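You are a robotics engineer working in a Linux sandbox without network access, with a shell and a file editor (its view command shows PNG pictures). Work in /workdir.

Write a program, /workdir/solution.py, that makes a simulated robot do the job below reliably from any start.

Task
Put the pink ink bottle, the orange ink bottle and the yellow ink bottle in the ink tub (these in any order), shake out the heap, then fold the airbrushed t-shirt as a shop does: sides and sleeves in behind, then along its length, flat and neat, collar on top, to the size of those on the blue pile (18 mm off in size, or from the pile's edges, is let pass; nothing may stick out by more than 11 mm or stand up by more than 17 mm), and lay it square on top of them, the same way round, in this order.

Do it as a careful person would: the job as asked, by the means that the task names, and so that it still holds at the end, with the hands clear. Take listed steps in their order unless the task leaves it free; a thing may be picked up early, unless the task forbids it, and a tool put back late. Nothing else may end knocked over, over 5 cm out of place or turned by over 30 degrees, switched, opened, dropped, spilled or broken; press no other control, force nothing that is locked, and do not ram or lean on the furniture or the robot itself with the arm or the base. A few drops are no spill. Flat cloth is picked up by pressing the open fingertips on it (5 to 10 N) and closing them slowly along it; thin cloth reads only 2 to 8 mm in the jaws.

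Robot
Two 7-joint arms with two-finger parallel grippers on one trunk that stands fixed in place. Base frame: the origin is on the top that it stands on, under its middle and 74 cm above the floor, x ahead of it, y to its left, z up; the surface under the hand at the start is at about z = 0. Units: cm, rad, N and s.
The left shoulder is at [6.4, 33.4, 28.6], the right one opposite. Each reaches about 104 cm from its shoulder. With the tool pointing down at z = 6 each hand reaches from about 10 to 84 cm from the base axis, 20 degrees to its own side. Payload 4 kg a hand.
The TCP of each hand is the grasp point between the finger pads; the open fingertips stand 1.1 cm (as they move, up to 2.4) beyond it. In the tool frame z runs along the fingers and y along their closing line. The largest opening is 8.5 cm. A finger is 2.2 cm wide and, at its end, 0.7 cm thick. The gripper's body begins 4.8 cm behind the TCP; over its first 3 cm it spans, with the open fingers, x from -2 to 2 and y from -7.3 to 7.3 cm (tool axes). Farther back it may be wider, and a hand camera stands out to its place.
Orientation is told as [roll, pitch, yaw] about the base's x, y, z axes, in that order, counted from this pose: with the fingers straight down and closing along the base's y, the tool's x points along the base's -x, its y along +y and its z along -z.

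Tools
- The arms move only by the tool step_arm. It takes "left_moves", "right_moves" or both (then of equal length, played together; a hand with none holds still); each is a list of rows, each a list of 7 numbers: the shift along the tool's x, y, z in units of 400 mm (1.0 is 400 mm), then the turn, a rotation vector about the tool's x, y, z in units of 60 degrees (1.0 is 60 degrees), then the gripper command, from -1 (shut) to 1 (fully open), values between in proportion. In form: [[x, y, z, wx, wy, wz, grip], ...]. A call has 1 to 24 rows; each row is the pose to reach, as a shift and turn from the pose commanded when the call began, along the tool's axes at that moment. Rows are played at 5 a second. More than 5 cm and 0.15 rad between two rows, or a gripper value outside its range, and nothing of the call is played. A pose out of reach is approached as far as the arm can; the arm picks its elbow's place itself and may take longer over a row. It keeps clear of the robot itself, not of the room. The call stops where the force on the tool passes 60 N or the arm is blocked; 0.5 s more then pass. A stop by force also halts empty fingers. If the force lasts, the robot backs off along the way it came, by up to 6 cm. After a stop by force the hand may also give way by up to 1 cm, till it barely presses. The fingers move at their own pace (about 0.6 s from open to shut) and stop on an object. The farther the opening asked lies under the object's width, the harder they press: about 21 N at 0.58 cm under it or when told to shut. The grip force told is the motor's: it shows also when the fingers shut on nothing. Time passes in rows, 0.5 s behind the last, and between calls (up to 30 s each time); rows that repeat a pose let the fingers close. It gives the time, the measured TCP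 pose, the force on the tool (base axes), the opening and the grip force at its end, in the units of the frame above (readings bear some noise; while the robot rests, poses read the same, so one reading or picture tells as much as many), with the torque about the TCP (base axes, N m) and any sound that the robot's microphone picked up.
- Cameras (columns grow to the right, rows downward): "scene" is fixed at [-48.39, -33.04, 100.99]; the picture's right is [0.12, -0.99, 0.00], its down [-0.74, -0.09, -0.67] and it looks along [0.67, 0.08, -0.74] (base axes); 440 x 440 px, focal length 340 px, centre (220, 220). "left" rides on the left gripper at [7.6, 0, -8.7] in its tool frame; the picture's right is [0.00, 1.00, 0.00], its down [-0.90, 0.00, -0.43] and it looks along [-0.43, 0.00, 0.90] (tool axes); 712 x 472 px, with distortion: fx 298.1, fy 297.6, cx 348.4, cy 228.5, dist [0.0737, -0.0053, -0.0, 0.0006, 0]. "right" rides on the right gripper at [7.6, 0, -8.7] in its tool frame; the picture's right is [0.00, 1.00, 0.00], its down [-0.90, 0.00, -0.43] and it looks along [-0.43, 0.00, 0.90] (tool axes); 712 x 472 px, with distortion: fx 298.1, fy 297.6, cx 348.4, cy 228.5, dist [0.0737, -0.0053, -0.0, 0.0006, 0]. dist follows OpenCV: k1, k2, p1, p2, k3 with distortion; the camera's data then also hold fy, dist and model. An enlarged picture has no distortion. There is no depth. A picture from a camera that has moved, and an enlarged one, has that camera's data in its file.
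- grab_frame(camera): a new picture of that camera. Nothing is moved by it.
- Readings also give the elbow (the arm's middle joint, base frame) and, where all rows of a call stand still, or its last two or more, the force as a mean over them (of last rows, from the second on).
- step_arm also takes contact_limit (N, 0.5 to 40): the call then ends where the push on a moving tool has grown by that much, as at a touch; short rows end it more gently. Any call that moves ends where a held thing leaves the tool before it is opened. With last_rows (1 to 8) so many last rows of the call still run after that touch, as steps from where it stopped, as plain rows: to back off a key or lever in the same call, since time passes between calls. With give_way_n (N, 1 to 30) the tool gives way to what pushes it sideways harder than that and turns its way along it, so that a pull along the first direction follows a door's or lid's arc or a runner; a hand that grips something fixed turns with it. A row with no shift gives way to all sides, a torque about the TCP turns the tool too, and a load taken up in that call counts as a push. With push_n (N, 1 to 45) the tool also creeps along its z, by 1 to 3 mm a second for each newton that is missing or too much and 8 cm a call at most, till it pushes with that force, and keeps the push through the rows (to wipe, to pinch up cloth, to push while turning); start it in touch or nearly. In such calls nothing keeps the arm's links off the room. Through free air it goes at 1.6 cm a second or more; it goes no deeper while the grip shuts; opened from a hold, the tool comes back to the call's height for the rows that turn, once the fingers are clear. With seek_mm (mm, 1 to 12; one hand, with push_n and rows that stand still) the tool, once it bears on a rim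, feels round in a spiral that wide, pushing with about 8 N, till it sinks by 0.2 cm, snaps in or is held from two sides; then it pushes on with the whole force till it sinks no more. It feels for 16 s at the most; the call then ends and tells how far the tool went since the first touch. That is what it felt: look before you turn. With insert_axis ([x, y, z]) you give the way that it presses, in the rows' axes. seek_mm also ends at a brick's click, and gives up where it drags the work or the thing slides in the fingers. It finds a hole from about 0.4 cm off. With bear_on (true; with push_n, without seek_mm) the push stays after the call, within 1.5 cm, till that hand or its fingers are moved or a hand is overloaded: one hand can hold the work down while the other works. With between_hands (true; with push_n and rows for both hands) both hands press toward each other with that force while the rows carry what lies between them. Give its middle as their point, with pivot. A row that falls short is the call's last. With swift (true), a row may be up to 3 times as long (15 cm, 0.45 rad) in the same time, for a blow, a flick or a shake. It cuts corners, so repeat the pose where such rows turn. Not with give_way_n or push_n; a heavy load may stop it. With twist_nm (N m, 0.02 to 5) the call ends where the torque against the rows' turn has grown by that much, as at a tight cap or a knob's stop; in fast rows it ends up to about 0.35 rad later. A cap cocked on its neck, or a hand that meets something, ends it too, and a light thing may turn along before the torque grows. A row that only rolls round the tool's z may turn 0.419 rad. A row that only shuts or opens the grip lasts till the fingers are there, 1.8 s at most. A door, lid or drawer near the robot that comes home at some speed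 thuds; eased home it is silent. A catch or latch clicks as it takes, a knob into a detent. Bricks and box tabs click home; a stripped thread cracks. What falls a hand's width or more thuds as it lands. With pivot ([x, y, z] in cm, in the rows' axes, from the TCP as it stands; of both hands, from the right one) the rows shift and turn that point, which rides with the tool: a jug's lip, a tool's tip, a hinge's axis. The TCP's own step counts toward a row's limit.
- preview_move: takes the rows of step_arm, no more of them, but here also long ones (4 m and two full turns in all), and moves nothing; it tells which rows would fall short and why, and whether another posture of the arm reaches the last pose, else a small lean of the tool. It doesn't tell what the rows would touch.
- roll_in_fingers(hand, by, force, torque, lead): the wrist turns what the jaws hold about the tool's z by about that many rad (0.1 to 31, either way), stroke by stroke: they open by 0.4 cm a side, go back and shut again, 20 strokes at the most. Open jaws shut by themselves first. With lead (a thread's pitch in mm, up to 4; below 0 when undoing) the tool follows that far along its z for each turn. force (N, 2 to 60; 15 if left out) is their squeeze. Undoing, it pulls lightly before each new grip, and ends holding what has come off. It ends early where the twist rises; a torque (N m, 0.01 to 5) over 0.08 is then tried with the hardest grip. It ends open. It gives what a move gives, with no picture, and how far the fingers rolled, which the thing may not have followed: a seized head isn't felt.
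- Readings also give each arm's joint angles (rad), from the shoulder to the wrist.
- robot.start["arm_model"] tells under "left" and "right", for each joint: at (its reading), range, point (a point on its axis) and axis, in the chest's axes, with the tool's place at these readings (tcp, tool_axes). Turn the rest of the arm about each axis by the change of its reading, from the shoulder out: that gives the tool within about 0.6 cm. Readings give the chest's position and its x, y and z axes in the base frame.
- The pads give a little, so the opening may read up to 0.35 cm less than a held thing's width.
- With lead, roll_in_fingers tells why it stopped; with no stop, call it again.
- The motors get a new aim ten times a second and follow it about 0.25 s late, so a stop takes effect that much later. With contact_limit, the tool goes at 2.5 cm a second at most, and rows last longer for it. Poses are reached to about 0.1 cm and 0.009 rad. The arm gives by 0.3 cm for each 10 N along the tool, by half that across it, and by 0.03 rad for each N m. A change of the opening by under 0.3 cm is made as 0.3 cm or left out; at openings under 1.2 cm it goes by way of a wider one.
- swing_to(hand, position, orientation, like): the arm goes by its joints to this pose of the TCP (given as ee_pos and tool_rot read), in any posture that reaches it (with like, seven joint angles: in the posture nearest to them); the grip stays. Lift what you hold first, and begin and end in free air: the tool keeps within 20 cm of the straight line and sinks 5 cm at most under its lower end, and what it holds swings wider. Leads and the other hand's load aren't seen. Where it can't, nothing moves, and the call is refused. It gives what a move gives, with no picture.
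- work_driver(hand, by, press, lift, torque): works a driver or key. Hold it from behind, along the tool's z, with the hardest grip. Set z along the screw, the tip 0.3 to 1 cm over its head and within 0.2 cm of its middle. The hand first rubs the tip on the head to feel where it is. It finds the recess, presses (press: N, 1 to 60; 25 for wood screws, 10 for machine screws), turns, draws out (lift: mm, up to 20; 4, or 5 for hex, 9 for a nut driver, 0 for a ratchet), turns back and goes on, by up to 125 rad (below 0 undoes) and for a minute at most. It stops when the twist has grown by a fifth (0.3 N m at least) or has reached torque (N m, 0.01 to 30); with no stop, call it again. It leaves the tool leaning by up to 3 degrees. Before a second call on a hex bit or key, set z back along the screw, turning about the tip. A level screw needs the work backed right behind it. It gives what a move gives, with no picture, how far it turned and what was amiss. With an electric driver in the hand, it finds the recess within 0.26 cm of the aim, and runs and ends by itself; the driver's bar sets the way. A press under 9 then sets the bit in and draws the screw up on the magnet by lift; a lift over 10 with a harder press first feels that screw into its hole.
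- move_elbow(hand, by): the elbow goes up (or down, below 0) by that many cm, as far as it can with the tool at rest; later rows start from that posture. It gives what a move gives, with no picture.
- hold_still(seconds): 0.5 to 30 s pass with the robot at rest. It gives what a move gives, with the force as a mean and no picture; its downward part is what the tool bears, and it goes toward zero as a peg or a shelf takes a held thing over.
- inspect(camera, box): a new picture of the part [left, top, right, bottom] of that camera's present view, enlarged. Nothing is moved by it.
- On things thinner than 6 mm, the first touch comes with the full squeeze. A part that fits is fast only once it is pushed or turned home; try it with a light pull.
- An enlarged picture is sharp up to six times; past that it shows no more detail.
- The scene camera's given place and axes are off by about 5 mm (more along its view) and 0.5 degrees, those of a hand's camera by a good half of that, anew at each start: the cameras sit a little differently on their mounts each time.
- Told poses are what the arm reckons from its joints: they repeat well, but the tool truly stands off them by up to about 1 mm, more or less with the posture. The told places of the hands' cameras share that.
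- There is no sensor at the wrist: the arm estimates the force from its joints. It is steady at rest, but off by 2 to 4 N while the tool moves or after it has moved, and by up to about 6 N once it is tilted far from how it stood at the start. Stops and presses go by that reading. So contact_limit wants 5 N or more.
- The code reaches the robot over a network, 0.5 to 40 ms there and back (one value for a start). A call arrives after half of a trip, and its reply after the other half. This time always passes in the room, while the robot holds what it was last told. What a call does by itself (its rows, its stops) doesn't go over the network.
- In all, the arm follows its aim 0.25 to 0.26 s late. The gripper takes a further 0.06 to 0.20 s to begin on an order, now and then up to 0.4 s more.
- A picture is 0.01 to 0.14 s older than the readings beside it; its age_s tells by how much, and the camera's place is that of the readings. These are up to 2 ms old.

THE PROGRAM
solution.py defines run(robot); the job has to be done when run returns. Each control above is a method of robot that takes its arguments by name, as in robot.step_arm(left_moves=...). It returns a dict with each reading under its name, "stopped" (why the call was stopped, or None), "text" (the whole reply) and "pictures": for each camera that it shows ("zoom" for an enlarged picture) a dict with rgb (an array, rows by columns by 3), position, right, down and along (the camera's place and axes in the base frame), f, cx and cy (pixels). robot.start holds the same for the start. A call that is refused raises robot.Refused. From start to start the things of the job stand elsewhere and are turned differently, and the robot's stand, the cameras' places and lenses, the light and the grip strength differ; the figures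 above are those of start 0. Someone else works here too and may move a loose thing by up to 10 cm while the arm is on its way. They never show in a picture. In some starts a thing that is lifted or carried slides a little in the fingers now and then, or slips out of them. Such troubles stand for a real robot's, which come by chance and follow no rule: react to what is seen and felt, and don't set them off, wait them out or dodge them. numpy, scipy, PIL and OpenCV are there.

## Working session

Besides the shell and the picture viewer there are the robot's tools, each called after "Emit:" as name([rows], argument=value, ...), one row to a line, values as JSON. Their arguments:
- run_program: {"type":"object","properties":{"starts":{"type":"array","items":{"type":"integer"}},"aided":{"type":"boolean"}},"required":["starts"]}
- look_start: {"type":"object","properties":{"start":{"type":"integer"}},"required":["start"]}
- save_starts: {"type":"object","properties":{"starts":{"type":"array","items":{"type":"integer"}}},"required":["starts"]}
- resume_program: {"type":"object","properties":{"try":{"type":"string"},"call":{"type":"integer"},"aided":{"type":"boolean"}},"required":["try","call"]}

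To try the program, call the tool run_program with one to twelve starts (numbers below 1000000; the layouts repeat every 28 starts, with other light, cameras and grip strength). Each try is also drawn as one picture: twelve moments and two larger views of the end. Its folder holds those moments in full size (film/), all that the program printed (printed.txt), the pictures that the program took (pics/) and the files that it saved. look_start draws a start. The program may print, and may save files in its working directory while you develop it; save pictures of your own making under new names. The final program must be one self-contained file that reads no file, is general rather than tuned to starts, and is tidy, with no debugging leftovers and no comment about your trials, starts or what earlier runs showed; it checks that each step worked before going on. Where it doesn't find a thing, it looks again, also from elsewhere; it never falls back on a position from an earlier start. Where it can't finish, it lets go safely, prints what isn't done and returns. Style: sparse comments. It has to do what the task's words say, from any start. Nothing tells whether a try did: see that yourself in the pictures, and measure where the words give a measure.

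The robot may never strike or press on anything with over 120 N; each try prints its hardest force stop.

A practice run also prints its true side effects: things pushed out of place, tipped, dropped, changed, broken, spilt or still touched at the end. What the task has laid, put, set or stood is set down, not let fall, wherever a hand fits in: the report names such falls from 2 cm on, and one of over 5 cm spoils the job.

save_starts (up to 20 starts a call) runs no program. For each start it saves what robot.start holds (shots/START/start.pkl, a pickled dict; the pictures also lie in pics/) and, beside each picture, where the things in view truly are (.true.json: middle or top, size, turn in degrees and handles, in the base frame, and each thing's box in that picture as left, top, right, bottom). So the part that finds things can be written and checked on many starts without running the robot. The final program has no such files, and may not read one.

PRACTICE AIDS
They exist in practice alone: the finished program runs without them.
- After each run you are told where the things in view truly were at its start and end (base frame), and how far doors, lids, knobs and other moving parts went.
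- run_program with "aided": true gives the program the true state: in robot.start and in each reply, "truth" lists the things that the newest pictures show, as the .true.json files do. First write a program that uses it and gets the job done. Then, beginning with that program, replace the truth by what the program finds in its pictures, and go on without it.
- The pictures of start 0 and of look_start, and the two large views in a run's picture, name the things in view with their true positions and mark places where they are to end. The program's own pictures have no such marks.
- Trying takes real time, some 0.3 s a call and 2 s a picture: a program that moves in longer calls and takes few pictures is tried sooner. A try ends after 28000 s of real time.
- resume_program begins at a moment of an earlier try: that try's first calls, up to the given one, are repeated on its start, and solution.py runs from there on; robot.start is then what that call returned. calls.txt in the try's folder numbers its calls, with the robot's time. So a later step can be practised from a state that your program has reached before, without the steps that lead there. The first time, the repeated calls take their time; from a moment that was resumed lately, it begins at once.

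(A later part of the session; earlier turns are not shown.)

```bash
cd /workdir; cat src/p1*
```

```text
"""Tidy the ink bottles away, shake out the t-shirt, fold it and lay it on the pile.

Lengths are in cm, angles in rad, all in the base frame. A hand's state is the vector
[x, y, z, yaw, lean x, lean y, opening]: yaw is where the camera side faces, lean is
the tilt of the fingers from straight down.
"""
import itertools

import cv2
import numpy as np
from scipy import ndimage, optimize
from scipy.spatial.transform import Rotation

HANDS = ('left', 'right')
OTHER = {'left': 'right', 'right': 'left'}
SHOULDER = {'left': np.array([6., 33., 28.58]), 'right': np.array([6., -33., 28.58])}
JOINT_SIGN = {'left': np.array([-1, 1, 1, 1, 1, 1, 1]), 'right': np.array([1, 1, -1, 1, -1, 1, -1])}
JOINT_RANGE = np.array([3., 2.17, 3., 2.53, 3., 2.04, 3.])
UPPER_ARM, FOREARM, WRIST_TO_TCP = 42.08, 31.43, 30.95
OPEN = 8.5
CAMERA_AT = np.array([7.6, 0., -8.7])
CAMERA_AXES = np.array([[0., 1., 0.], [-.903, 0., -.43], [-.43, 0., .903]])
MAST = np.array([[-.5 - .266 * (z - 12), 0., z, 2.8] for z in range(12, 80, 5)] + [[-14., 0., 88., 11.]])


class Failed(Exception):
    """A step that cannot be completed."""


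class Slipped(Failed):
    """A hand has lost what it held."""


# ---------------------------------------------------------------- geometry

def norm(v):
    return np.linalg.norm(v, axis=-1)


def unit(v):
    v = np.asarray(v, float)
    return v / (norm(v)[..., None] + 1e-9)


def wrap(a):
    return (a + np.pi) % (2 * np.pi) - np.pi


def heading(a):
    return np.stack([np.cos(a), np.sin(a)], -1)


def angle(v):
    v = np.asarray(v)
    return np.arctan2(v[..., 1], v[..., 0])


def perp(v):
    v = np.asarray(v)
    return np.stack([-v[..., 1], v[..., 0]], -1)


def at_height(xy, z):
    xy = np.asarray(xy, float)[..., :2]
    return np.concatenate([xy, np.broadcast_to(z, xy.shape[:-1])[..., None]], -1)


def product(*ranges):
    return np.stack(np.meshgrid(*ranges, indexing='ij'), -1).reshape(-1, len(ranges)).astype(float)


def to_world(frame, local):
    """Points given in a frame [x, y, angle], in the base frame."""
    frame, local = np.asarray(frame, float), np.asarray(local, float)
    e = heading(frame[..., 2])
    return frame[..., :2] + local[..., :1] * e + local[..., 1:2] * perp(e)


def to_local(frame, points):
    frame = np.asarray(frame, float)
    e, d = heading(frame[..., 2]), np.asarray(points, float)[..., :2] - frame[..., :2]
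    return np.stack([(d * e).sum(-1), (d * perp(e)).sum(-1)], -1)


def rot(x, y, z):
    v = np.stack(np.broadcast_arrays(x, y, z), -1).astype(float)
    return Rotation.from_rotvec(v.reshape(-1, 3)).as_matrix().reshape(v.shape[:-1] + (3, 3))


def state(xy, z, yaw, lean=(0., 0.), opening=OPEN):
    xy, lean = np.asarray(xy, float), np.asarray(lean, float)
    return np.stack(np.broadcast_arrays(xy[..., 0], xy[..., 1], z, yaw, lean[..., 0], lean[..., 1], opening),
                    -1).astype(float)


def changed(s, shift=(0., 0., 0.), z=None, opening=None):
    s = np.array(s, float)
    s[..., :len(shift)] += shift
    if z is not None:
        s[..., 2] = z
    if opening is not None:
        s[..., 6] = opening
    return s


def tool_axes(s):
    return rot(s[..., 5], -s[..., 4], 0) @ rot(0, 0, s[..., 3]) * [1, -1, -1]


def azimuth(hand, xy):
    return angle(np.asarray(xy)[..., :2] - SHOULDER[hand][:2])


def tip_length(opening):
    """How far the fingertips stand beyond the TCP."""
    return 2.4 - 1.3 * (np.maximum(np.asarray(opening) - 1., 0) / 7.5) ** 2.15


def tips_of(s):
    """The place on the bench under the shut fingertips."""
    return s[..., :2] + tip_length(0.) * np.sinc(norm(s[..., 4:6]) / np.pi)[..., None] * s[..., 4:6]


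# ---------------------------------------------------------------- the arms and the room

HAND_BALLS = np.array([  # x, y, share of the opening added to y, z, radius (tool frame)
    [0, 0, 0, -31, 6.], [0, 0, 0, -24, 4.9], [0, 0, 0, -18, 4.7], [0, 0, 0, -12, 4.2], [0, 0, 0, -8.5, 3.6],
    [5.5, 3, 0, -17, 2.4], [5.5, -3, 0, -17, 2.4], [7.4, 0, 0, -10, 2.8],
    [0, 3.6, .18, -7, 2.2], [0, -3.6, -.18, -7, 2.2], [0, 1.3, .5, -3, 1.4], [0, -1.3, -.5, -3, 1.4],
    [0, .4, .5, .3, 1.], [0, -.4, -.5, .3, 1.]])
BALL_RADII = np.r_[7.5, 7., 7., 7., 7.8, 6., 5.5, 5.5, HAND_BALLS[:, 4]]


def arm_balls(hand, s, elbow):
    """The centres of the balls that fill the arm."""
    shoulder, axes = SHOULDER[hand], tool_axes(s)
    wrist = s[..., :3] - WRIST_TO_TCP * axes[..., 2]
    local = np.stack(np.broadcast_arrays(HAND_BALLS[:, 0], HAND_BALLS[:, 1] + HAND_BALLS[:, 2] * s[..., 6:],
                                         HAND_BALLS[:, 3]), -1)
    return np.concatenate([
        shoulder + (elbow - shoulder)[..., None, :] * np.linspace(0, 1, 5)[:, None],
        elbow[..., None, :] + (wrist - elbow)[..., None, :] * np.array([.25, .5, .75])[:, None],
        s[..., None, :3] + local @ np.swapaxes(axes, -1, -2)], -2)


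def posture(hand, s):
    """The joint angles and balls of the arm with its elbow up, and the slack to its limits."""
    axes = tool_axes(s)
    v = s[..., :3] - WRIST_TO_TCP * axes[..., 2] - SHOULDER[hand]
    reach, q1 = norm(v), angle(v)
    q4 = np.arccos(np.clip((reach ** 2 - UPPER_ARM ** 2 - FOREARM ** 2) / (2 * UPPER_ARM * FOREARM), -1, 1))
    q2 = np.arctan2(norm(v[..., :2]), v[..., 2]) - np.arctan2(FOREARM * np.sin(q4), UPPER_ARM + FOREARM * np.cos(q4))
    m = rot(0, -q2 - q4, 0) @ rot(0, 0, -q1) @ axes
    side = np.where(m[..., 0, 2] < 0, -1, 1)
    q5, q6 = angle(side[..., None] * m[..., :2, 2]), side * np.arccos(np.clip(m[..., 2, 2], -1, 1))
    q7 = np.arctan2(-side * m[..., 2, 1], side * m[..., 2, 0])
    elbow = SHOULDER[hand] + UPPER_ARM * at_height(heading(q1) * np.sin(q2)[..., None], np.cos(q2))
    twist = np.where(np.abs(q6) < .5, np.abs(wrap(q5 + q7)) + .3, np.abs(q7))
    joints = np.min([2.7 - np.abs(q1), 2.1 - q2, 2. - np.abs(q6), 2.85 - twist, 3.3 - np.abs(s[..., 3] - q1)], 0)
    slack = np.min([1.5 * (72.8 - reach), 1.5 * (reach - 25.), norm(v[..., :2]) - 12., 25 * joints], 0)
    return np.stack([q1, q2, 0 * q1, q4, q5, q6, q7], -1) * JOINT_SIGN[hand], arm_balls(hand, s, elbow), slack


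def follow(hand, joints, rows):
    """The balls and the slack along the rows, for an arm that moves its joints as little as it can."""
    q, elbows, slack = np.array(joints) * JOINT_SIGN[hand], [], []
    for place, goal in zip(rows[:, :3] - SHOULDER[hand], tool_axes(rows) * [-1, -1, 1]):
        for share in (1 / 4, 1 / 3, 1 / 2, 1.):
            axes, points, spins = np.eye(3), [np.zeros(3)], []
            for i, length in enumerate((0, 0, UPPER_ARM, 0, FOREARM, 0, WRIST_TO_TCP)):
                c, s = np.cos(q[i]), np.sin(q[i])
                spins.append(axes[:, 2 - i % 2])
                axes = axes @ ([[c, 0, s], [0, 1, 0], [-s, 0, c]] if i % 2 else [[c, -s, 0], [s, c, 0], [0, 0, 1]])
                points.append(points[-1] + length * axes[:, 2])
            jacobian = np.hstack([np.cross(spins, points[-1] - points[:-1]) / 100, spins]).T
            turn = goal @ axes.T
            error = np.r_[(place - points[-1]) / 100, (turn - turn.T)[[2, 0, 1], [1, 2, 0]] / 2]
            q = q + share * jacobian.T @ np.linalg.solve(jacobian @ jacobian.T + 1e-5 * np.eye(6), error)
        elbows.append(SHOULDER[hand] + points[3])
        slack.append(25 * (JOINT_RANGE - np.abs(q)).min())
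    return arm_balls(hand, rows, np.array(elbows)), np.array(slack)


def arm_gap(balls, other):
    gap = norm(balls[..., :, None, :] - other[..., None, :, :]) - BALL_RADII[:, None] - BALL_RADII
    return gap.min((-1, -2)) - 2.5


class Block:
    """An upright prism on the bench: a rectangle with rounded corners, and a height."""

    def __init__(self, frame, size, height, radius=0.):
        self.frame, self.size = np.array(frame, float), np.array(size, float)
        self.height, self.radius = height, radius

    @property
    def xy(self):
        return self.frame[:2]

    def distance(self, xy):
        d = np.abs(to_local(self.frame, xy)) - self.size / 2
        return norm(np.maximum(d, 0)) + np.minimum(d.max(-1), 0) - self.radius

    def corners(self):
        return to_world(self.frame, np.array([[1, 1], [-1, 1], [-1, -1], [1, -1]]) * (self.size / 2 + self.radius))


class Lump:
    """An upright prism round some points of the bench."""
    NORMALS = heading(np.arange(16) * np.pi / 8)

    def __init__(self, points, height):
        self.xy, self.reach, self.height = points.mean(0), (points @ self.NORMALS.T).max(0), height

    def distance(self, xy):
        return (np.asarray(xy)[..., :2] @ self.NORMALS.T - self.reach).max(-1)


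class Room:
    """The bench, the walls along it and whatever stands on it."""

    def __init__(self, bench, walls):
        self.bench, self.walls = bench, walls
        self.things = {'mast': Block([-2, 0, 0], [12, 2], 12.5, 3.5)}
        for hand in HANDS:
            self.things[hand] = Block([*SHOULDER[hand][:2], 0], [0, 0], 28., 5.2)

    def wall_gap(self, xy):
        across = to_local(self.bench.frame, xy)[..., 1]
        return np.min([self.bench.size[1] / 2 - side * across for side in self.walls], 0)

    def free(self, xy, overhang=0., ignore=()):
        """How far a point on the bench is from everything that cloth should not lie on."""
        gaps = [thing.distance(xy) for name, thing in self.things.items() if name not in ignore]
        return np.min(gaps + [self.wall_gap(xy), overhang - self.bench.distance(xy)], 0)

    def clearance(self, hand, balls, ignore=()):
        """The gap between an arm and the room; near the bench and low things less of it is needed."""
        far, radii = balls[..., 3:, :], BALL_RADII[3:]
        gaps = [(self.wall_gap(far) - radii).min(-1) - .7, 3 * (balls[..., :-4, 2] - BALL_RADII[:-4]).min(-1)]
        for name, thing in self.things.items():
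            if name not in ignore:
                side, above = thing.distance(far[..., 2:, :]), far[..., 2:, 2] - thing.height
                gap = (np.hypot(np.maximum(side, 0), np.maximum(above, 0)) - radii[2:]).min(-1)
                gaps.append(gap - 1. if thing.height > 12 else 2 * gap)
        up = unit(MAST[-2, :3] - MAST[0, :3])
        nearest = MAST[0, :3] + np.clip((far - MAST[0, :3]) @ up, 0, 70)[..., None] * up
        mast = np.minimum(norm(far - nearest) - MAST[0, 3], norm(far - MAST[-1, :3]) - MAST[-1, 3])
        gaps += [(mast - radii).min(-1) - 1.5, (norm(far - SHOULDER[OTHER[hand]]) - radii).min(-1) - 9.]
        return np.min(gaps, 0)

    def margin(self, hand, s, other=None, ignore=()):
        """The least of the arm's slack to its limits and its clearance from the room and the other arm's balls."""
        _, balls, slack = posture(hand, s)
        margin = np.minimum(slack, self.clearance(hand, balls, ignore))
        return margin if other is None else np.minimum(margin, arm_gap(balls, other))


def subdivide(keys, step=4.6, turn=.135):
    """Rows that lead through the key states of one or both hands, in step with each other."""
    keys = {hand: np.asarray(k, float) for hand, k in keys.items()}
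    counts = 1
    for k in keys.values():
        turns = Rotation.from_matrix(tool_axes(k[:-1] + .01 * np.diff(k, axis=0)) @ np.swapaxes(tool_axes(k[:-1]), 1, 2))
        needed = np.maximum(norm(np.diff(k[:, :3], axis=0)) / step, 100 * turns.magnitude() / turn)
        counts = np.maximum(counts, np.ceil(needed - 1e-6).astype(int))
    return {hand: np.concatenate([np.linspace(a, b, n + 1)[1:] for a, b, n in zip(k, k[1:], counts)])
            for hand, k in keys.items()}


def arc(hand, a, b, radius=None, n=7):
    """Key states from a to b that swing round the shoulder."""
    centre, t = SHOULDER[hand][:2], np.linspace(0, 1, n)
    az = np.linspace(azimuth(hand, a), azimuth(hand, b), n)
    r = np.linspace(norm(a[:2] - centre), norm(b[:2] - centre), n)
    if radius is not None:
        r += (radius - r) * np.minimum(1, 3 * np.minimum(t, 1 - t))
    keys = np.linspace(a, b, n)
    keys[:, :2] = centre + r[:, None] * heading(az)
    lean = np.linspace(to_local([0, 0, az[0]], a[4:6]), to_local([0, 0, az[-1]], b[4:6]), n)
    keys[:, 4:6] = lean[:, :1] * heading(az) + lean[:, 1:] * perp(heading(az))
    return keys


LEANS = product(np.arange(-.45, 1.55, .15), [-.5, -.25, 0., .25, .5])


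def fit_leans(room, hand, keys, fixed=(0,), other=None, ignore=(), wish=0.):
    """The keys with smooth leans, as near the wished ones as keeps the arm clear and in reach, and their cost."""
    keys = np.asarray(keys, float)
    out = heading(azimuth(hand, keys))[:, None]
    options = np.repeat(keys[:, None], len(LEANS), 1)
    wish = np.broadcast_to(wish, (len(keys), 2))[:, None]
    options[..., 4:6] = wish + LEANS[:, :1] * out + LEANS[:, 1:] * perp(out)
    options[..., :2] += tips_of(keys)[:, None] - tips_of(options)
    for i in fixed:
        options[i] = keys[i]
    margin = room.margin(hand, options, None if other is None else other[..., None, :, :], ignore)
    cost = norm(options[..., 4:6] - wish) ** 2 + .12 * np.maximum(5 - margin, 0) ** 2
    total, links = cost[0], []
    for i in range(1, len(keys)):
        length = max(norm(keys[i, :3] - keys[i - 1, :3]), 1.)
        step = total[:, None] + 40 / length * norm(options[i - 1, :, None, 4:6] - options[i, None, :, 4:6]) ** 2
        links.append(step.argmin(0))
        total = step.min(0) + cost[i]
    chosen = [total.argmin()]
    for link in links[::-1]:
        chosen.append(link[chosen[-1]])
    return options[np.arange(len(keys)), chosen[::-1]], total.min()
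```

```bash
cd /workdir; cat src/p2* src/p3*
```

```text
# ---------------------------------------------------------------- pictures

INKS = {'pink': (175, 228), 'orange': (250, 295), 'yellow': (295, 328)}  # hue, degrees


class View:
    """A picture with its camera; colours are told relative to the green of the bench."""

    def __init__(self, picture, hand=None, bench_colour=None):
        self.rgb = np.asarray(picture['rgb'])
        self.position = np.array(picture['position'], float)
        self.axes = np.array([picture[k] for k in ('right', 'down', 'along')], float)
        self.focal = np.array([picture['f'], picture.get('fy') or picture['f']])
        self.centre = np.array([picture['cx'], picture['cy']])
        self.dist = np.zeros(5) if picture.get('dist') is None else np.array(picture['dist'], float)
        self.hand, self.post, self.hiders = hand, None, np.zeros((0, 4))
        smooth = cv2.GaussianBlur(self.rgb.astype(np.float32), (0, 0), .8)
        red, green, blue = np.moveaxis(smooth, -1, 0)
        clipped = (blue > 247) & (blue > green - 5) & (green > red + 30)
        blue[clipped] = np.maximum(blue, 1.85 * green - .85 * red)[clipped]
        log = np.log(smooth + 6)
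        self.light = log.mean(-1)
        colour = np.stack([2 * log[..., 1] - log[..., 0] - log[..., 2], log[..., 2] - log[..., 0]], -1)
        self.bench_colour = self._bench_colour(colour, bench_colour)
        self.green, self.blue = np.moveaxis(colour - self.bench_colour, -1, 0)

    def _bench_colour(self, colour, known):
        colour = colour[::3, ::3][self.light[::3, ::3] > 3.9]
        estimate = known
        if known is None:
            greenish = colour[(colour[:, 0] > .24) & (np.abs(colour[:, 1] - .08) < .28)]
            estimate = np.median(greenish, 0) if len(greenish) > 300 else np.array([.37, .08])
        for _ in range(3):
            near = colour[norm(colour - estimate) < .11]
            if len(near) > 800:
                estimate = np.median(near, 0)
        return estimate

    def pixel(self, points):
        d = (np.asarray(points, float) - self.position) @ self.axes.T
        xy = d[..., :2] / np.maximum(d[..., 2:], 1e-3)
        r2 = np.minimum((xy ** 2).sum(-1, keepdims=True), 4)
        xy = xy * (1 + self.dist[0] * r2 + self.dist[1] * r2 ** 2)
        return np.clip(xy * self.focal + self.centre, -9999, 9999)

    def ray(self, pixels):
        seen = (np.asarray(pixels, float) - self.centre) / self.focal
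        xy = seen
        for _ in range(8):
            r2 = (xy ** 2).sum(-1, keepdims=True)
            xy = seen / (1 + self.dist[0] * r2 + self.dist[1] * r2 ** 2)
        return unit(at_height(xy, 1.) @ self.axes)

    def ground(self, pixels, z=0.):
        ray = self.ray(pixels)
        return self.position[:2] + ray[..., :2] * (z - self.position[2]) / np.minimum(ray[..., 2:], -1e-3)

    def sample(self, layer, points):
        uv = self.pixel(points)
        return ndimage.map_coordinates(np.asarray(layer, np.float32), [uv[..., 1], uv[..., 0]], order=1)

    def sees(self, points):
        points = np.asarray(points, float)
        uv = self.pixel(points)
        seen = ((uv >= 1) & (uv <= np.array(self.rgb.shape[1::-1]) - 2)).all(-1)
        d = points[seen] - self.position
        clear = past_fingers(d @ self.axes.T) if self.hand else np.ones(len(d), bool)
        length, rays = norm(d), unit(d)
        for *centre, radius in self.hiders:
            offset = np.array(centre) - self.position
            along = rays @ offset
            nearest = np.clip(along, 0, length)
            clear &= offset @ offset - nearest * (2 * along - nearest) > radius ** 2
        seen[seen] = clear
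        return seen

    def behind(self, block, xy):
        """Whether the block stands on these points of the bench or hides them."""
        rise = np.linspace(0, block.height, 5 if block.height > 6 else 3) / self.position[2]
        return np.min([block.distance(xy + share * (self.position[:2] - xy)) for share in rise], 0) < .4

    def bench(self):
        return (np.abs(self.green) < .15) & (np.abs(self.blue) < .15)

    def shirt_blue(self):
        """From 0 on the bench to 1 on the shirts."""
        return np.clip((self.blue - .6 * self.green) / .42, 0, 1)

    def grey(self):
        return (np.abs(self.green + .35) < .19) & (np.abs(self.blue + .05) < .2)

    def inked(self, ink=None):
        """Where the picture is strongly pink, orange or yellow, or has one of these inks' hue."""
        green, blue = self.green + .35, self.blue + .09
        if ink is None:
            return (np.hypot(green, blue) > .55) & (blue < -.1) & (blue < -.8 * green)
        hue = np.degrees(np.arctan2(blue, green)) % 360
        return (np.hypot(green, blue) > .85) & (hue > INKS[ink][0]) & (hue < INKS[ink][1])

    def shirt(self):
        return np.maximum(self.shirt_blue(), self.inked())


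def past_fingers(d):
    """Whether directions in a hand camera's axes pass the open gripper."""
    x, y = np.abs(d[..., 0]) / np.maximum(d[..., 2], 1e-3), d[..., 1] / np.maximum(d[..., 2], 1e-3)
    return (d[..., 2] > 0) & ((y < .12) | ((x < .29) & (y < .55)) | ((x > .7) & (y < .36)))


class Grid:
    """A top-down raster of part of the bench."""

    def __init__(self, points, border, cell):
        points = np.asarray(points, float).reshape(-1, 2)
        self.origin, self.cell = points.min(0) - border, cell
        rows, columns = np.ceil((np.ptp(points, axis=0) + 2 * border) / cell).astype(int)
        self.xy = self.origin + cell * product(range(rows), range(columns)).reshape(rows, columns, 2)

    def sample(self, layer, xy, outside=0.):
        index = (np.asarray(xy, float)[..., :2] - self.origin) / self.cell
        flat = index.reshape(-1, 2).T
        return ndimage.map_coordinates(np.asarray(layer, np.float32), flat, order=1, cval=outside).reshape(index.shape[:-1])

    def disc(self, radius):
        size = 2 * int(round(radius / self.cell)) + 1
        return cv2.getStructuringElement(cv2.MORPH_ELLIPSE, (size, size))

    def opened(self, mask, radius):
        return cv2.morphologyEx(mask.astype(np.uint8), cv2.MORPH_OPEN, self.disc(radius)) > 0

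    def closed(self, mask, radius):
        return cv2.morphologyEx(mask.astype(np.uint8), cv2.MORPH_CLOSE, self.disc(radius)) > 0

    def parts(self, mask, least):
        """The connected parts of at least that area, largest first."""
        labels, _ = ndimage.label(mask)
        areas = np.bincount(labels.ravel())[1:] * self.cell ** 2
        return [labels == i + 1 for i in np.argsort(-areas) if areas[i] >= least]

    def area(self, mask):
        return mask.sum() * self.cell ** 2

    def outline(self, mask):
        contours, _ = cv2.findContours(mask.astype(np.uint8), cv2.RETR_EXTERNAL, cv2.CHAIN_APPROX_NONE)
        return self.origin + self.cell * max(contours, key=len)[:, 0, ::-1]

    def depth(self, mask):
        """Signed distance from the mask's edge, positive inside."""
        return self.cell * (ndimage.distance_transform_edt(mask) - ndimage.distance_transform_edt(~mask) + .5 - mask)


class Mosaic:
    """Views laid over a grid at height z; steep and near views count most, and blocks hide what is behind them."""

    def __init__(self, grid, views, z=0., blocks=()):
        points = at_height(grid.xy, z)
        self.parts, total = [], np.zeros(points.shape[:2])
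        for view in views:
            seen = view.sees(points)
            for block in blocks:
                near = seen & (block.distance(grid.xy) < 1 + block.height * norm(view.position - points) / view.position[2])
                seen[near] = ~view.behind(block, grid.xy[near])
            d = view.position - points[seen]
            weight = (view.focal[0] / 5 / norm(d) * (d[:, 2] / norm(d)) ** 2) ** 4
            self.parts.append((view, seen, view.pixel(points[seen]).T[::-1], weight))
            total[seen] += weight
        self.seen, self.total = total > 0, np.maximum(total, 1e-12)

    def __call__(self, layer_of):
        merged = np.zeros_like(self.total)
        for view, seen, pixels, weight in self.parts:
            merged[seen] += weight * ndimage.map_coordinates(np.asarray(layer_of(view), np.float32), pixels, order=1)
        return merged / self.total


def block_round(points, height):
    """The smallest rectangle round the points, its first axis the longer one."""
    centre, size, turn = cv2.minAreaRect(np.asarray(points, np.float32))
    if size[0] < size[1]:
        size, turn = size[::-1], turn + 90
    return Block([*centre, np.radians(turn)], size, height)


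def find_bench(views):
    """The bench's top, and the long sides of it that may have a wall (a wall shades the top beside it)."""
    grid = Grid([[-110, -130], [130, 130]], 0, .5)
    parts = grid.parts(grid.opened(Mosaic(grid, views)(View.bench) > .5, 1.5), 300)
    if not parts:
        raise Failed('the bench is not in sight')
    bench = block_round(np.concatenate([grid.outline(part) for part in parts]), 0.)
    half, shade = bench.size / 2, {}
    for side in (-1, 1):
        along = np.arange(5 - half[0], half[0] - 5)
        rim, inner = (at_height(to_world(bench.frame, product(along, [side * (half[1] - inset)])), 0.) for inset in (2, 16))
        darker = []
        for view in views:
            good = np.all([view.sees(p) & (view.sample(view.bench(), p) > .5) for p in (rim, inner)], 0)
            darker.extend((view.sample(view.light, inner) - view.sample(view.light, rim))[good])
        shade[side] = np.median(darker) if len(darker) > 10 else 0.
        if any(side * to_local(bench.frame, view.position)[1] > half[1] + 2 for view in views):
            shade[side] = -1.
    return bench, [side for side in shade if shade[side] > shade[-side] - .05]



def fit_rectangle(grid, evidence, size, height, free_size=False):
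    """The rectangle that best parts the evidence (1 thing, -1 not, 0 unseen), and how well it does."""
    def weights(distance):
        return np.where(distance < -2, .3, -np.tanh(distance / .25) * (distance < 2))

    evidence, best = evidence.astype(np.float32), None
    patch = Grid([[0, 0]], grid.cell * np.ceil((norm(size) / 2 + 2) / grid.cell), grid.cell)
    for turn in np.arange(24) * np.pi / 24:
        kernel = weights(Block([0, 0, turn], size, 0).distance(patch.xy)).astype(np.float32)
        score = cv2.filter2D(evidence, -1, kernel, borderType=cv2.BORDER_CONSTANT)
        if best is None or score.max() > best[0]:
            best = score.max(), [*grid.xy.reshape(-1, 2)[score.argmax()], turn]
    near = Block(best[1], size, 0).distance(grid.xy) < 5
    xy, evidence = grid.xy[near], evidence[near]

    def block(p):
        return Block(best[1] + p[:3] * [1, 1, .1], size + (p[3:] if free_size else 0), height)

    def misfit(p):
        w = weights(block(p).distance(xy))
        return -(w @ evidence) / np.abs(w).sum()

    count = 5 if free_size else 3
    simplex = np.vstack([np.zeros(count), .6 * np.eye(count)])
    fit = optimize.minimize(misfit, simplex[0], method='Nelder-Mead',
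                            options={'initial_simplex': simplex, 'xatol': .04, 'fatol': 1e-3})
    return block(fit.x), -fit.fun

# ---------------------------------------------------------------- moving and looking

class Script(dict):
    """Rows of states for one or both hands, built up piece by piece."""

    def __init__(self, start):
        super().__init__({hand: np.zeros((0, 7)) for hand in start})
        self.last = {hand: np.array(s, float) for hand, s in start.items()}

    def to(self, keys, step=4.6, turn=.135):
        keys = {hand: np.vstack([self.last[hand], keys[hand]]) for hand in self}
        for hand, rows in subdivide(keys, step, turn).items():
            self[hand], self.last[hand] = np.vstack([self[hand], rows]), rows[-1]
        return self

    def by(self, shift=(0., 0., 0.), z=None, opening=None, step=4.6):
        return self.to({hand: changed(s, shift, z, opening) for hand, s in self.last.items()}, step)

    def wait(self, rows):
        for _ in range(rows):
            self.by()
        return self


class Rig:
    """The robot: keeps track of what each hand was told, and plans its moves through free air."""

    def __init__(self, robot):
        self.robot, self.reading = robot, dict(robot.start)
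        self.aim, self.colours, self.room, self.posts = {}, {}, None, {}
        for hand in HANDS:
            self.aim[hand] = self.measured(hand)

    def measured(self, hand):
        r = self.reading
        axes = Rotation.from_euler('xyz', r[hand + '_tool_rot']).as_matrix() * [-1, 1, -1]
        lean = unit(axes[:2, 2]) * np.arccos(np.clip(-axes[2, 2], -1, 1))
        yaw = angle((rot(-lean[1], lean[0], 0) @ axes)[:2, 0])
        position = np.array(r[hand + '_ee_pos'], float)
        if hand in self.aim:
            near, opening = self.aim[hand][3], self.aim[hand][6]
        else:
            near = azimuth(hand, position) - .8 * JOINT_SIGN[hand][6] * r[hand + '_joint angles'][6]
            opening = min(self.width(hand), OPEN)
        return state(position, position[2], near + wrap(yaw - near), lean, opening)

    def width(self, hand):
        return self.reading[hand + '_width']

    def force(self, hand):
        return np.array(self.reading[hand + '_force'], float)

    def call(self, tool, **arguments):
        reply = getattr(self.robot, tool)(**arguments)
        self.reading.update(reply)
        return reply

    def script(self, *hands):
        return Script({hand: self.aim[hand] for hand in hands})

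    def balls(self, hand):
        return arm_balls(hand, self.aim[hand], np.array(self.reading[hand + '_elbow'], float))

    def play(self, rows, **options):
        """Plays the hands' rows; returns why they were stopped, or None."""
        scale = 3 if options.get('swift') else 1
        while len(next(iter(rows.values()))):
            rows, moves = self.script(*rows).to(rows, 4.9 * scale, .145 * scale), {}
            for hand in rows:
                now, axes = rows[hand][:24], tool_axes(self.aim[hand])
                turn = Rotation.from_matrix(axes.T @ tool_axes(now)).as_rotvec()
                moves[hand + '_moves'] = np.hstack([(now[:, :3] - self.aim[hand][:3]) @ axes / 40, turn / (np.pi / 3),
                                                    np.clip(2 * now[:, 6:] / OPEN - 1, -1, 1)]).tolist()
            stopped = self.call('step_arm', **moves, **options)['stopped']
            for hand in rows:
                now = rows[hand][:24]
                self.aim[hand] = now[norm(now[:, :3] - self.reading[hand + '_ee_pos']).argmin() if stopped else -1].copy()
                error = self.measured(hand) - self.aim[hand]
                if stopped or 'push_n' in options or norm(error[:3]) > 1.2 or norm(error[3:6]) > .06:
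                    self.aim[hand] += error
                elif self.aim[hand][2] > 8 and self.aim[hand][6] > 3:
                    self.aim[hand] += .5 * error
            if stopped and 'left the tool' in stopped:
                raise Slipped(stopped)
            if stopped:
                return stopped
            rows = {hand: r[24:] for hand, r in rows.items()}
        return None

    def margin(self, rows, ignore=(), alone=False, drift=False):
        """Row by row, the least margin of the moving hands, with their elbows up or drifting as they will."""
        arms = {hand: follow(hand, self.reading[hand + '_joint angles'], r) if drift else posture(hand, r)[1:]
                for hand, r in rows.items()}
        gaps = [np.minimum(slack, self.room.clearance(hand, balls, ignore)) for hand, (balls, slack) in arms.items()]
        if not alone:
            gaps.append(arm_gap(*(arms[hand][0] if hand in arms else self.balls(hand) for hand in HANDS)))
        return np.min(gaps, 0)

    def glide(self, rows, ignore=()):
        """Plays rows through free air, pausing to lift an elbow that would drift into something."""
        while len(next(iter(rows.values()))):
            astray = self.margin(rows, ignore, drift=True) < np.minimum(self.margin(rows, ignore), 3.) - 1.
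            count = len(astray)
            if astray.any():
                aloft = np.flatnonzero(np.min([r[:, 2] for r in rows.values()], 0) > 8)
                before = aloft[aloft < astray.argmax() - 1]
                count = 1 + (before[-1] if len(before) else astray.argmax() + 1)
            stopped = self.play({hand: r[:count] for hand, r in rows.items()})
            if stopped:
                raise Failed(stopped)
            rows = {hand: r[count:] for hand, r in rows.items()}
            if count < len(astray):
                for hand in rows:
                    self.settle(hand, 2.5)

    def settle(self, hand, allowed=5.):
        """Brings a wandering elbow back up."""
        joints, balls, _ = posture(hand, self.aim[hand])
        twisted = np.abs(joints - self.reading[hand + '_joint angles']).max() > 1.2 and abs(joints[5]) > .4
        if self.aim[hand][2] > 8 and (twisted or norm(balls[4] - self.reading[hand + '_elbow']) > allowed):
            self.swing(hand, self.aim[hand])

    def let_go(self, hand, low=3.5):
        """Lowers what the hand may still hold, opens it and takes it up."""
        if self.aim[hand][6] < 1 and self.width(hand) > .15 and self.aim[hand][2] > low:
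            try:
                self.play(self.script(hand).by(z=min(self.aim[hand][2], low + 11)))
                self.play(self.script(hand).by(z=low, step=.5), contact_limit=7)
            except Slipped:
                pass
        self.play(self.script(hand).by(opening=max(self.aim[hand][6], 5.)).wait(2)
                  .by(z=max(self.aim[hand][2], low + 12)).by(opening=OPEN))

    def unwind(self):
        """Rolls each hand until its camera faces away from its shoulder, the middle of the wrist's range."""
        keys = {}
        for hand in HANDS:
            keys[hand] = self.aim[hand].copy()
            keys[hand][3], keys[hand][6] = azimuth(hand, keys[hand]), OPEN
        self.play(self.script(*HANDS).to(keys))

    def way(self, hand, goal, other, floor=0., ignore=()):
        """The shortest way to a state that clears the room and the other arm's balls, and its margin."""
        start = self.aim[hand]
        ends = self.room.margin(hand, np.array([start, goal]), other, ignore)
        need, best = min(2.5, ends.min() - .2), None
        lowest = max(floor, min(start[2], goal[2]) + 3, 10.)
        options = [[goal]] if min(start[2], goal[2]) >= max(floor, 10.) else []
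        for radius in (None, 52., 62.):
            for z in (lowest, max(lowest, 20.), max(lowest, 30.), max(lowest, 42.)):
                a, b = changed(start, z=max(start[2], z)), changed(goal, z=max(goal[2], z))
                a[6] = goal[6] if start[6] > goal[6] > 3 else start[6]
                options.append(np.vstack([arc(hand, a, b, radius), goal]))
        for refit in (False, True):
            for keys in options[::3] if refit else options:
                if refit:
                    keys = fit_leans(self.room, hand, np.vstack([start, keys]), (0, -1), other, ignore)[0][1:]
                script = Script({hand: start}).to({hand: keys})
                margin = self.room.margin(hand, script[hand], other, ignore).min()
                score = 30 * min(margin - need, 0) - len(script[hand])
                if best is None or score > best[0]:
                    best = score, script, margin
            if best[2] >= need:
                break
        return best[1], best[2] - min(need, 0.)

    def travel(self, hand, goal, floor=0., ignore=(), sight=None, gap=1.):
        """Takes a hand to a state through free air; the other arm first makes room if it has to."""
        script, margin = self.way(hand, goal, self.balls(OTHER[hand]), floor, ignore)
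        if margin < gap or sight is not None:
            alone, free = self.way(hand, goal, None, floor, ignore)
            if self.make_room(OTHER[hand], (alone if free > margin + .5 else script)[hand], sight):
                script, margin = self.way(hand, goal, self.balls(OTHER[hand]), floor, ignore)
        if margin < -.5:
            raise Failed(f'the {hand} arm finds no clear way')
        self.glide(script, ignore)
        if norm(self.aim[hand][:3] - goal[:3]) > 1 and self.aim[hand][2] > 8:
            self.swing(hand, goal)
        if norm(self.aim[hand][:3] - goal[:3]) > 1:
            raise Failed(f'the {hand} arm did not get there')

    def swing(self, hand, goal):
        orientation = Rotation.from_matrix(tool_axes(goal) * [-1, 1, -1]).as_euler('xyz')
        try:
            self.call('swing_to', hand=hand, position=goal[:3].tolist(), orientation=orientation.tolist(),
                      like=posture(hand, goal)[0].tolist())
        except self.robot.Refused:
            return
        self.aim[hand] = self.measured(hand)

    def posts_of(self, hand):
        """Clear states high over the bench, to look from or to wait at."""
        if hand not in self.posts:
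            az, r, z, out, side, roll = product(np.arange(-2.4, 2.5, .2), [34, 43, 52, 61, 70, 79], [26, 38, 50, 62, 72],
                                                [.1, .4, .7, 1.], [-.4, 0, .4], [-1.6, -.8, 0, .8, 1.6]).T
            e = heading(az)
            posts = state(SHOULDER[hand][:2] + r[:, None] * e, z, az + roll, out[:, None] * e + side[:, None] * perp(e))
            posts = posts[self.room.bench.distance(posts) < 12]
            self.posts[hand] = posts[self.room.margin(hand, posts) > 4]
        return self.posts[hand]

    def effort(self, hand, states):
        d = states - self.aim[hand]
        return np.maximum(norm(d[..., :3]), 33 * norm(d[..., 3:6]))

    def make_room(self, hand, rows, sight=None):
        """Moves an idle hand off the other arm's rows and its lines of sight; says whether it had to."""
        busy = posture(OTHER[hand], rows[np.linspace(0, len(rows) - 1, min(len(rows), 14)).astype(int)])[1]

        def room_left(balls):
            gap = np.min([arm_gap(balls, b) for b in busy], 0)
            if sight is not None:
                gap = np.minimum(gap, (norm(balls[..., 3:, None, :] - sight) - BALL_RADII[3:, None]).min((-1, -2)))
            return gap

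        if room_left(self.balls(hand)) > 3:
            return False
        posts = self.posts_of(hand)
        posts = posts[np.abs(posts[:, 3] - azimuth(hand, posts)) < .1][::2]
        score = np.minimum(room_left(posture(hand, posts)[1]), 12) - .03 * self.effort(hand, posts)
        for goal in posts[np.argsort(-score)[:40:4]]:
            script, margin = self.way(hand, changed(goal, opening=OPEN * (self.aim[hand][6] > 1)), self.balls(OTHER[hand]))
            if margin > 0:
                self.glide(script)
                self.settle(hand)
                return True
        return False

    def view(self, camera, picture=None):
        picture = picture or self.call('grab_frame', camera=camera)['pictures'][camera]
        view = View(picture, camera if camera in HANDS else None, self.colours.get(camera))
        self.colours[camera] = view.bench_colour
        hiders = [MAST, [[-2, 0, 6, 8.5]]]
        for hand in HANDS:
            balls = np.column_stack([self.balls(hand), BALL_RADII])
            hiders += [balls[:5] if hand == camera else balls, [[*SHOULDER[hand][:2], z, 5.8] for z in range(2, 27, 6)]]
        view.hiders, view.post = np.concatenate(hiders), np.copy(self.aim.get(camera))
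        return view

    def sight(self, hand, posts, points):
        """How well each point is seen from each post: 0 if hidden, more if near and from above."""
        axes = tool_axes(posts)
        eye = posts[:, :3] + axes @ CAMERA_AT
        d = points - eye[:, None]
        local = d @ (axes @ CAMERA_AXES.T)
        x, y = (local[..., i] / np.maximum(local[..., 2], 1e-3) for i in (0, 1))
        seen = (local[..., 2] > 0) & (np.abs(x) < 1.) & (y > -.68) & ((y < .09) | ((np.abs(x) < .25) & (y < .48)))
        length = norm(d)
        for foot, radius in [(SHOULDER[h][:2], 8.) for h in HANDS] + [(np.array([-2., 0.]), 5.)]:
            t = np.clip(((foot - eye[:, None, :2]) * d[..., :2]).sum(-1) / (norm(d[..., :2]) ** 2 + 1e-6), 0, 1)
            nearest = eye[:, None] + t[..., None] * d
            seen &= (norm(nearest[..., :2] - foot) > radius) | (t > .97)
        return seen * (d[..., 2] / length) ** 2 * (50 / length) ** .5

    def look(self, points, hands=HANDS, avoid=(), apart=8.):
        """Goes where the points are best seen from, and returns the view."""
        options = []
        for hand in hands:
            posts = self.posts_of(hand)
            sight = self.sight(hand, posts, points)
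            score = (sight > 0).mean(1) * 2 + sight.mean(1) - .0012 * self.effort(hand, posts)
            for place in avoid:
                score -= apart / 40 * (norm(posts[:, :3] - place[:3]) < apart)
            options += [(score[i], hand, posts[i]) for i in np.argsort(-score)[:12:3]]
        for _, hand, post in sorted(options, key=lambda option: -option[0]):
            eye = post[:3] + tool_axes(post) @ CAMERA_AT
            some = points[np.linspace(0, len(points) - 1, min(len(points), 12)).astype(int)]
            try:
                self.travel(hand, post, sight=np.linspace(eye, some, 8).reshape(-1, 3))
            except Failed:
                continue
            return self.view(hand)
        raise Failed('no place to look from')

    def survey(self, views, thorough):
        """Adds views from both hands until every part of the bench has been seen about that well."""
        half = self.room.bench.size / 2
        spots = at_height(to_world(self.room.bench.frame, product(np.linspace(-half[0] - 3, half[0] + 3, 24),
                                                                 np.linspace(2 - half[1], half[1] - 2, 11))), 0.)
        spots = spots[self.room.free(spots, 9) > 1]
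        known = np.zeros(len(spots))
        for _ in range(5):
            options = []
            for hand in HANDS:
                posts = self.posts_of(hand)[::3]
                gain = np.maximum(np.minimum(self.sight(hand, posts, spots), thorough) - known, 0).mean(1)
                gain -= .0002 * self.effort(hand, posts)
                options += [(gain[i], hand, posts[i]) for i in np.argsort(-gain)[:9:3]]
            for gain, hand, post in sorted(options, key=lambda option: -option[0]):
                if gain < .012:
                    return
                try:
                    self.travel(hand, post)
                except Failed:
                    continue
                views.append(self.view(hand))
                known = np.maximum(known, self.sight(hand, post[None], spots)[0] * views[-1].sees(spots))
                break
```

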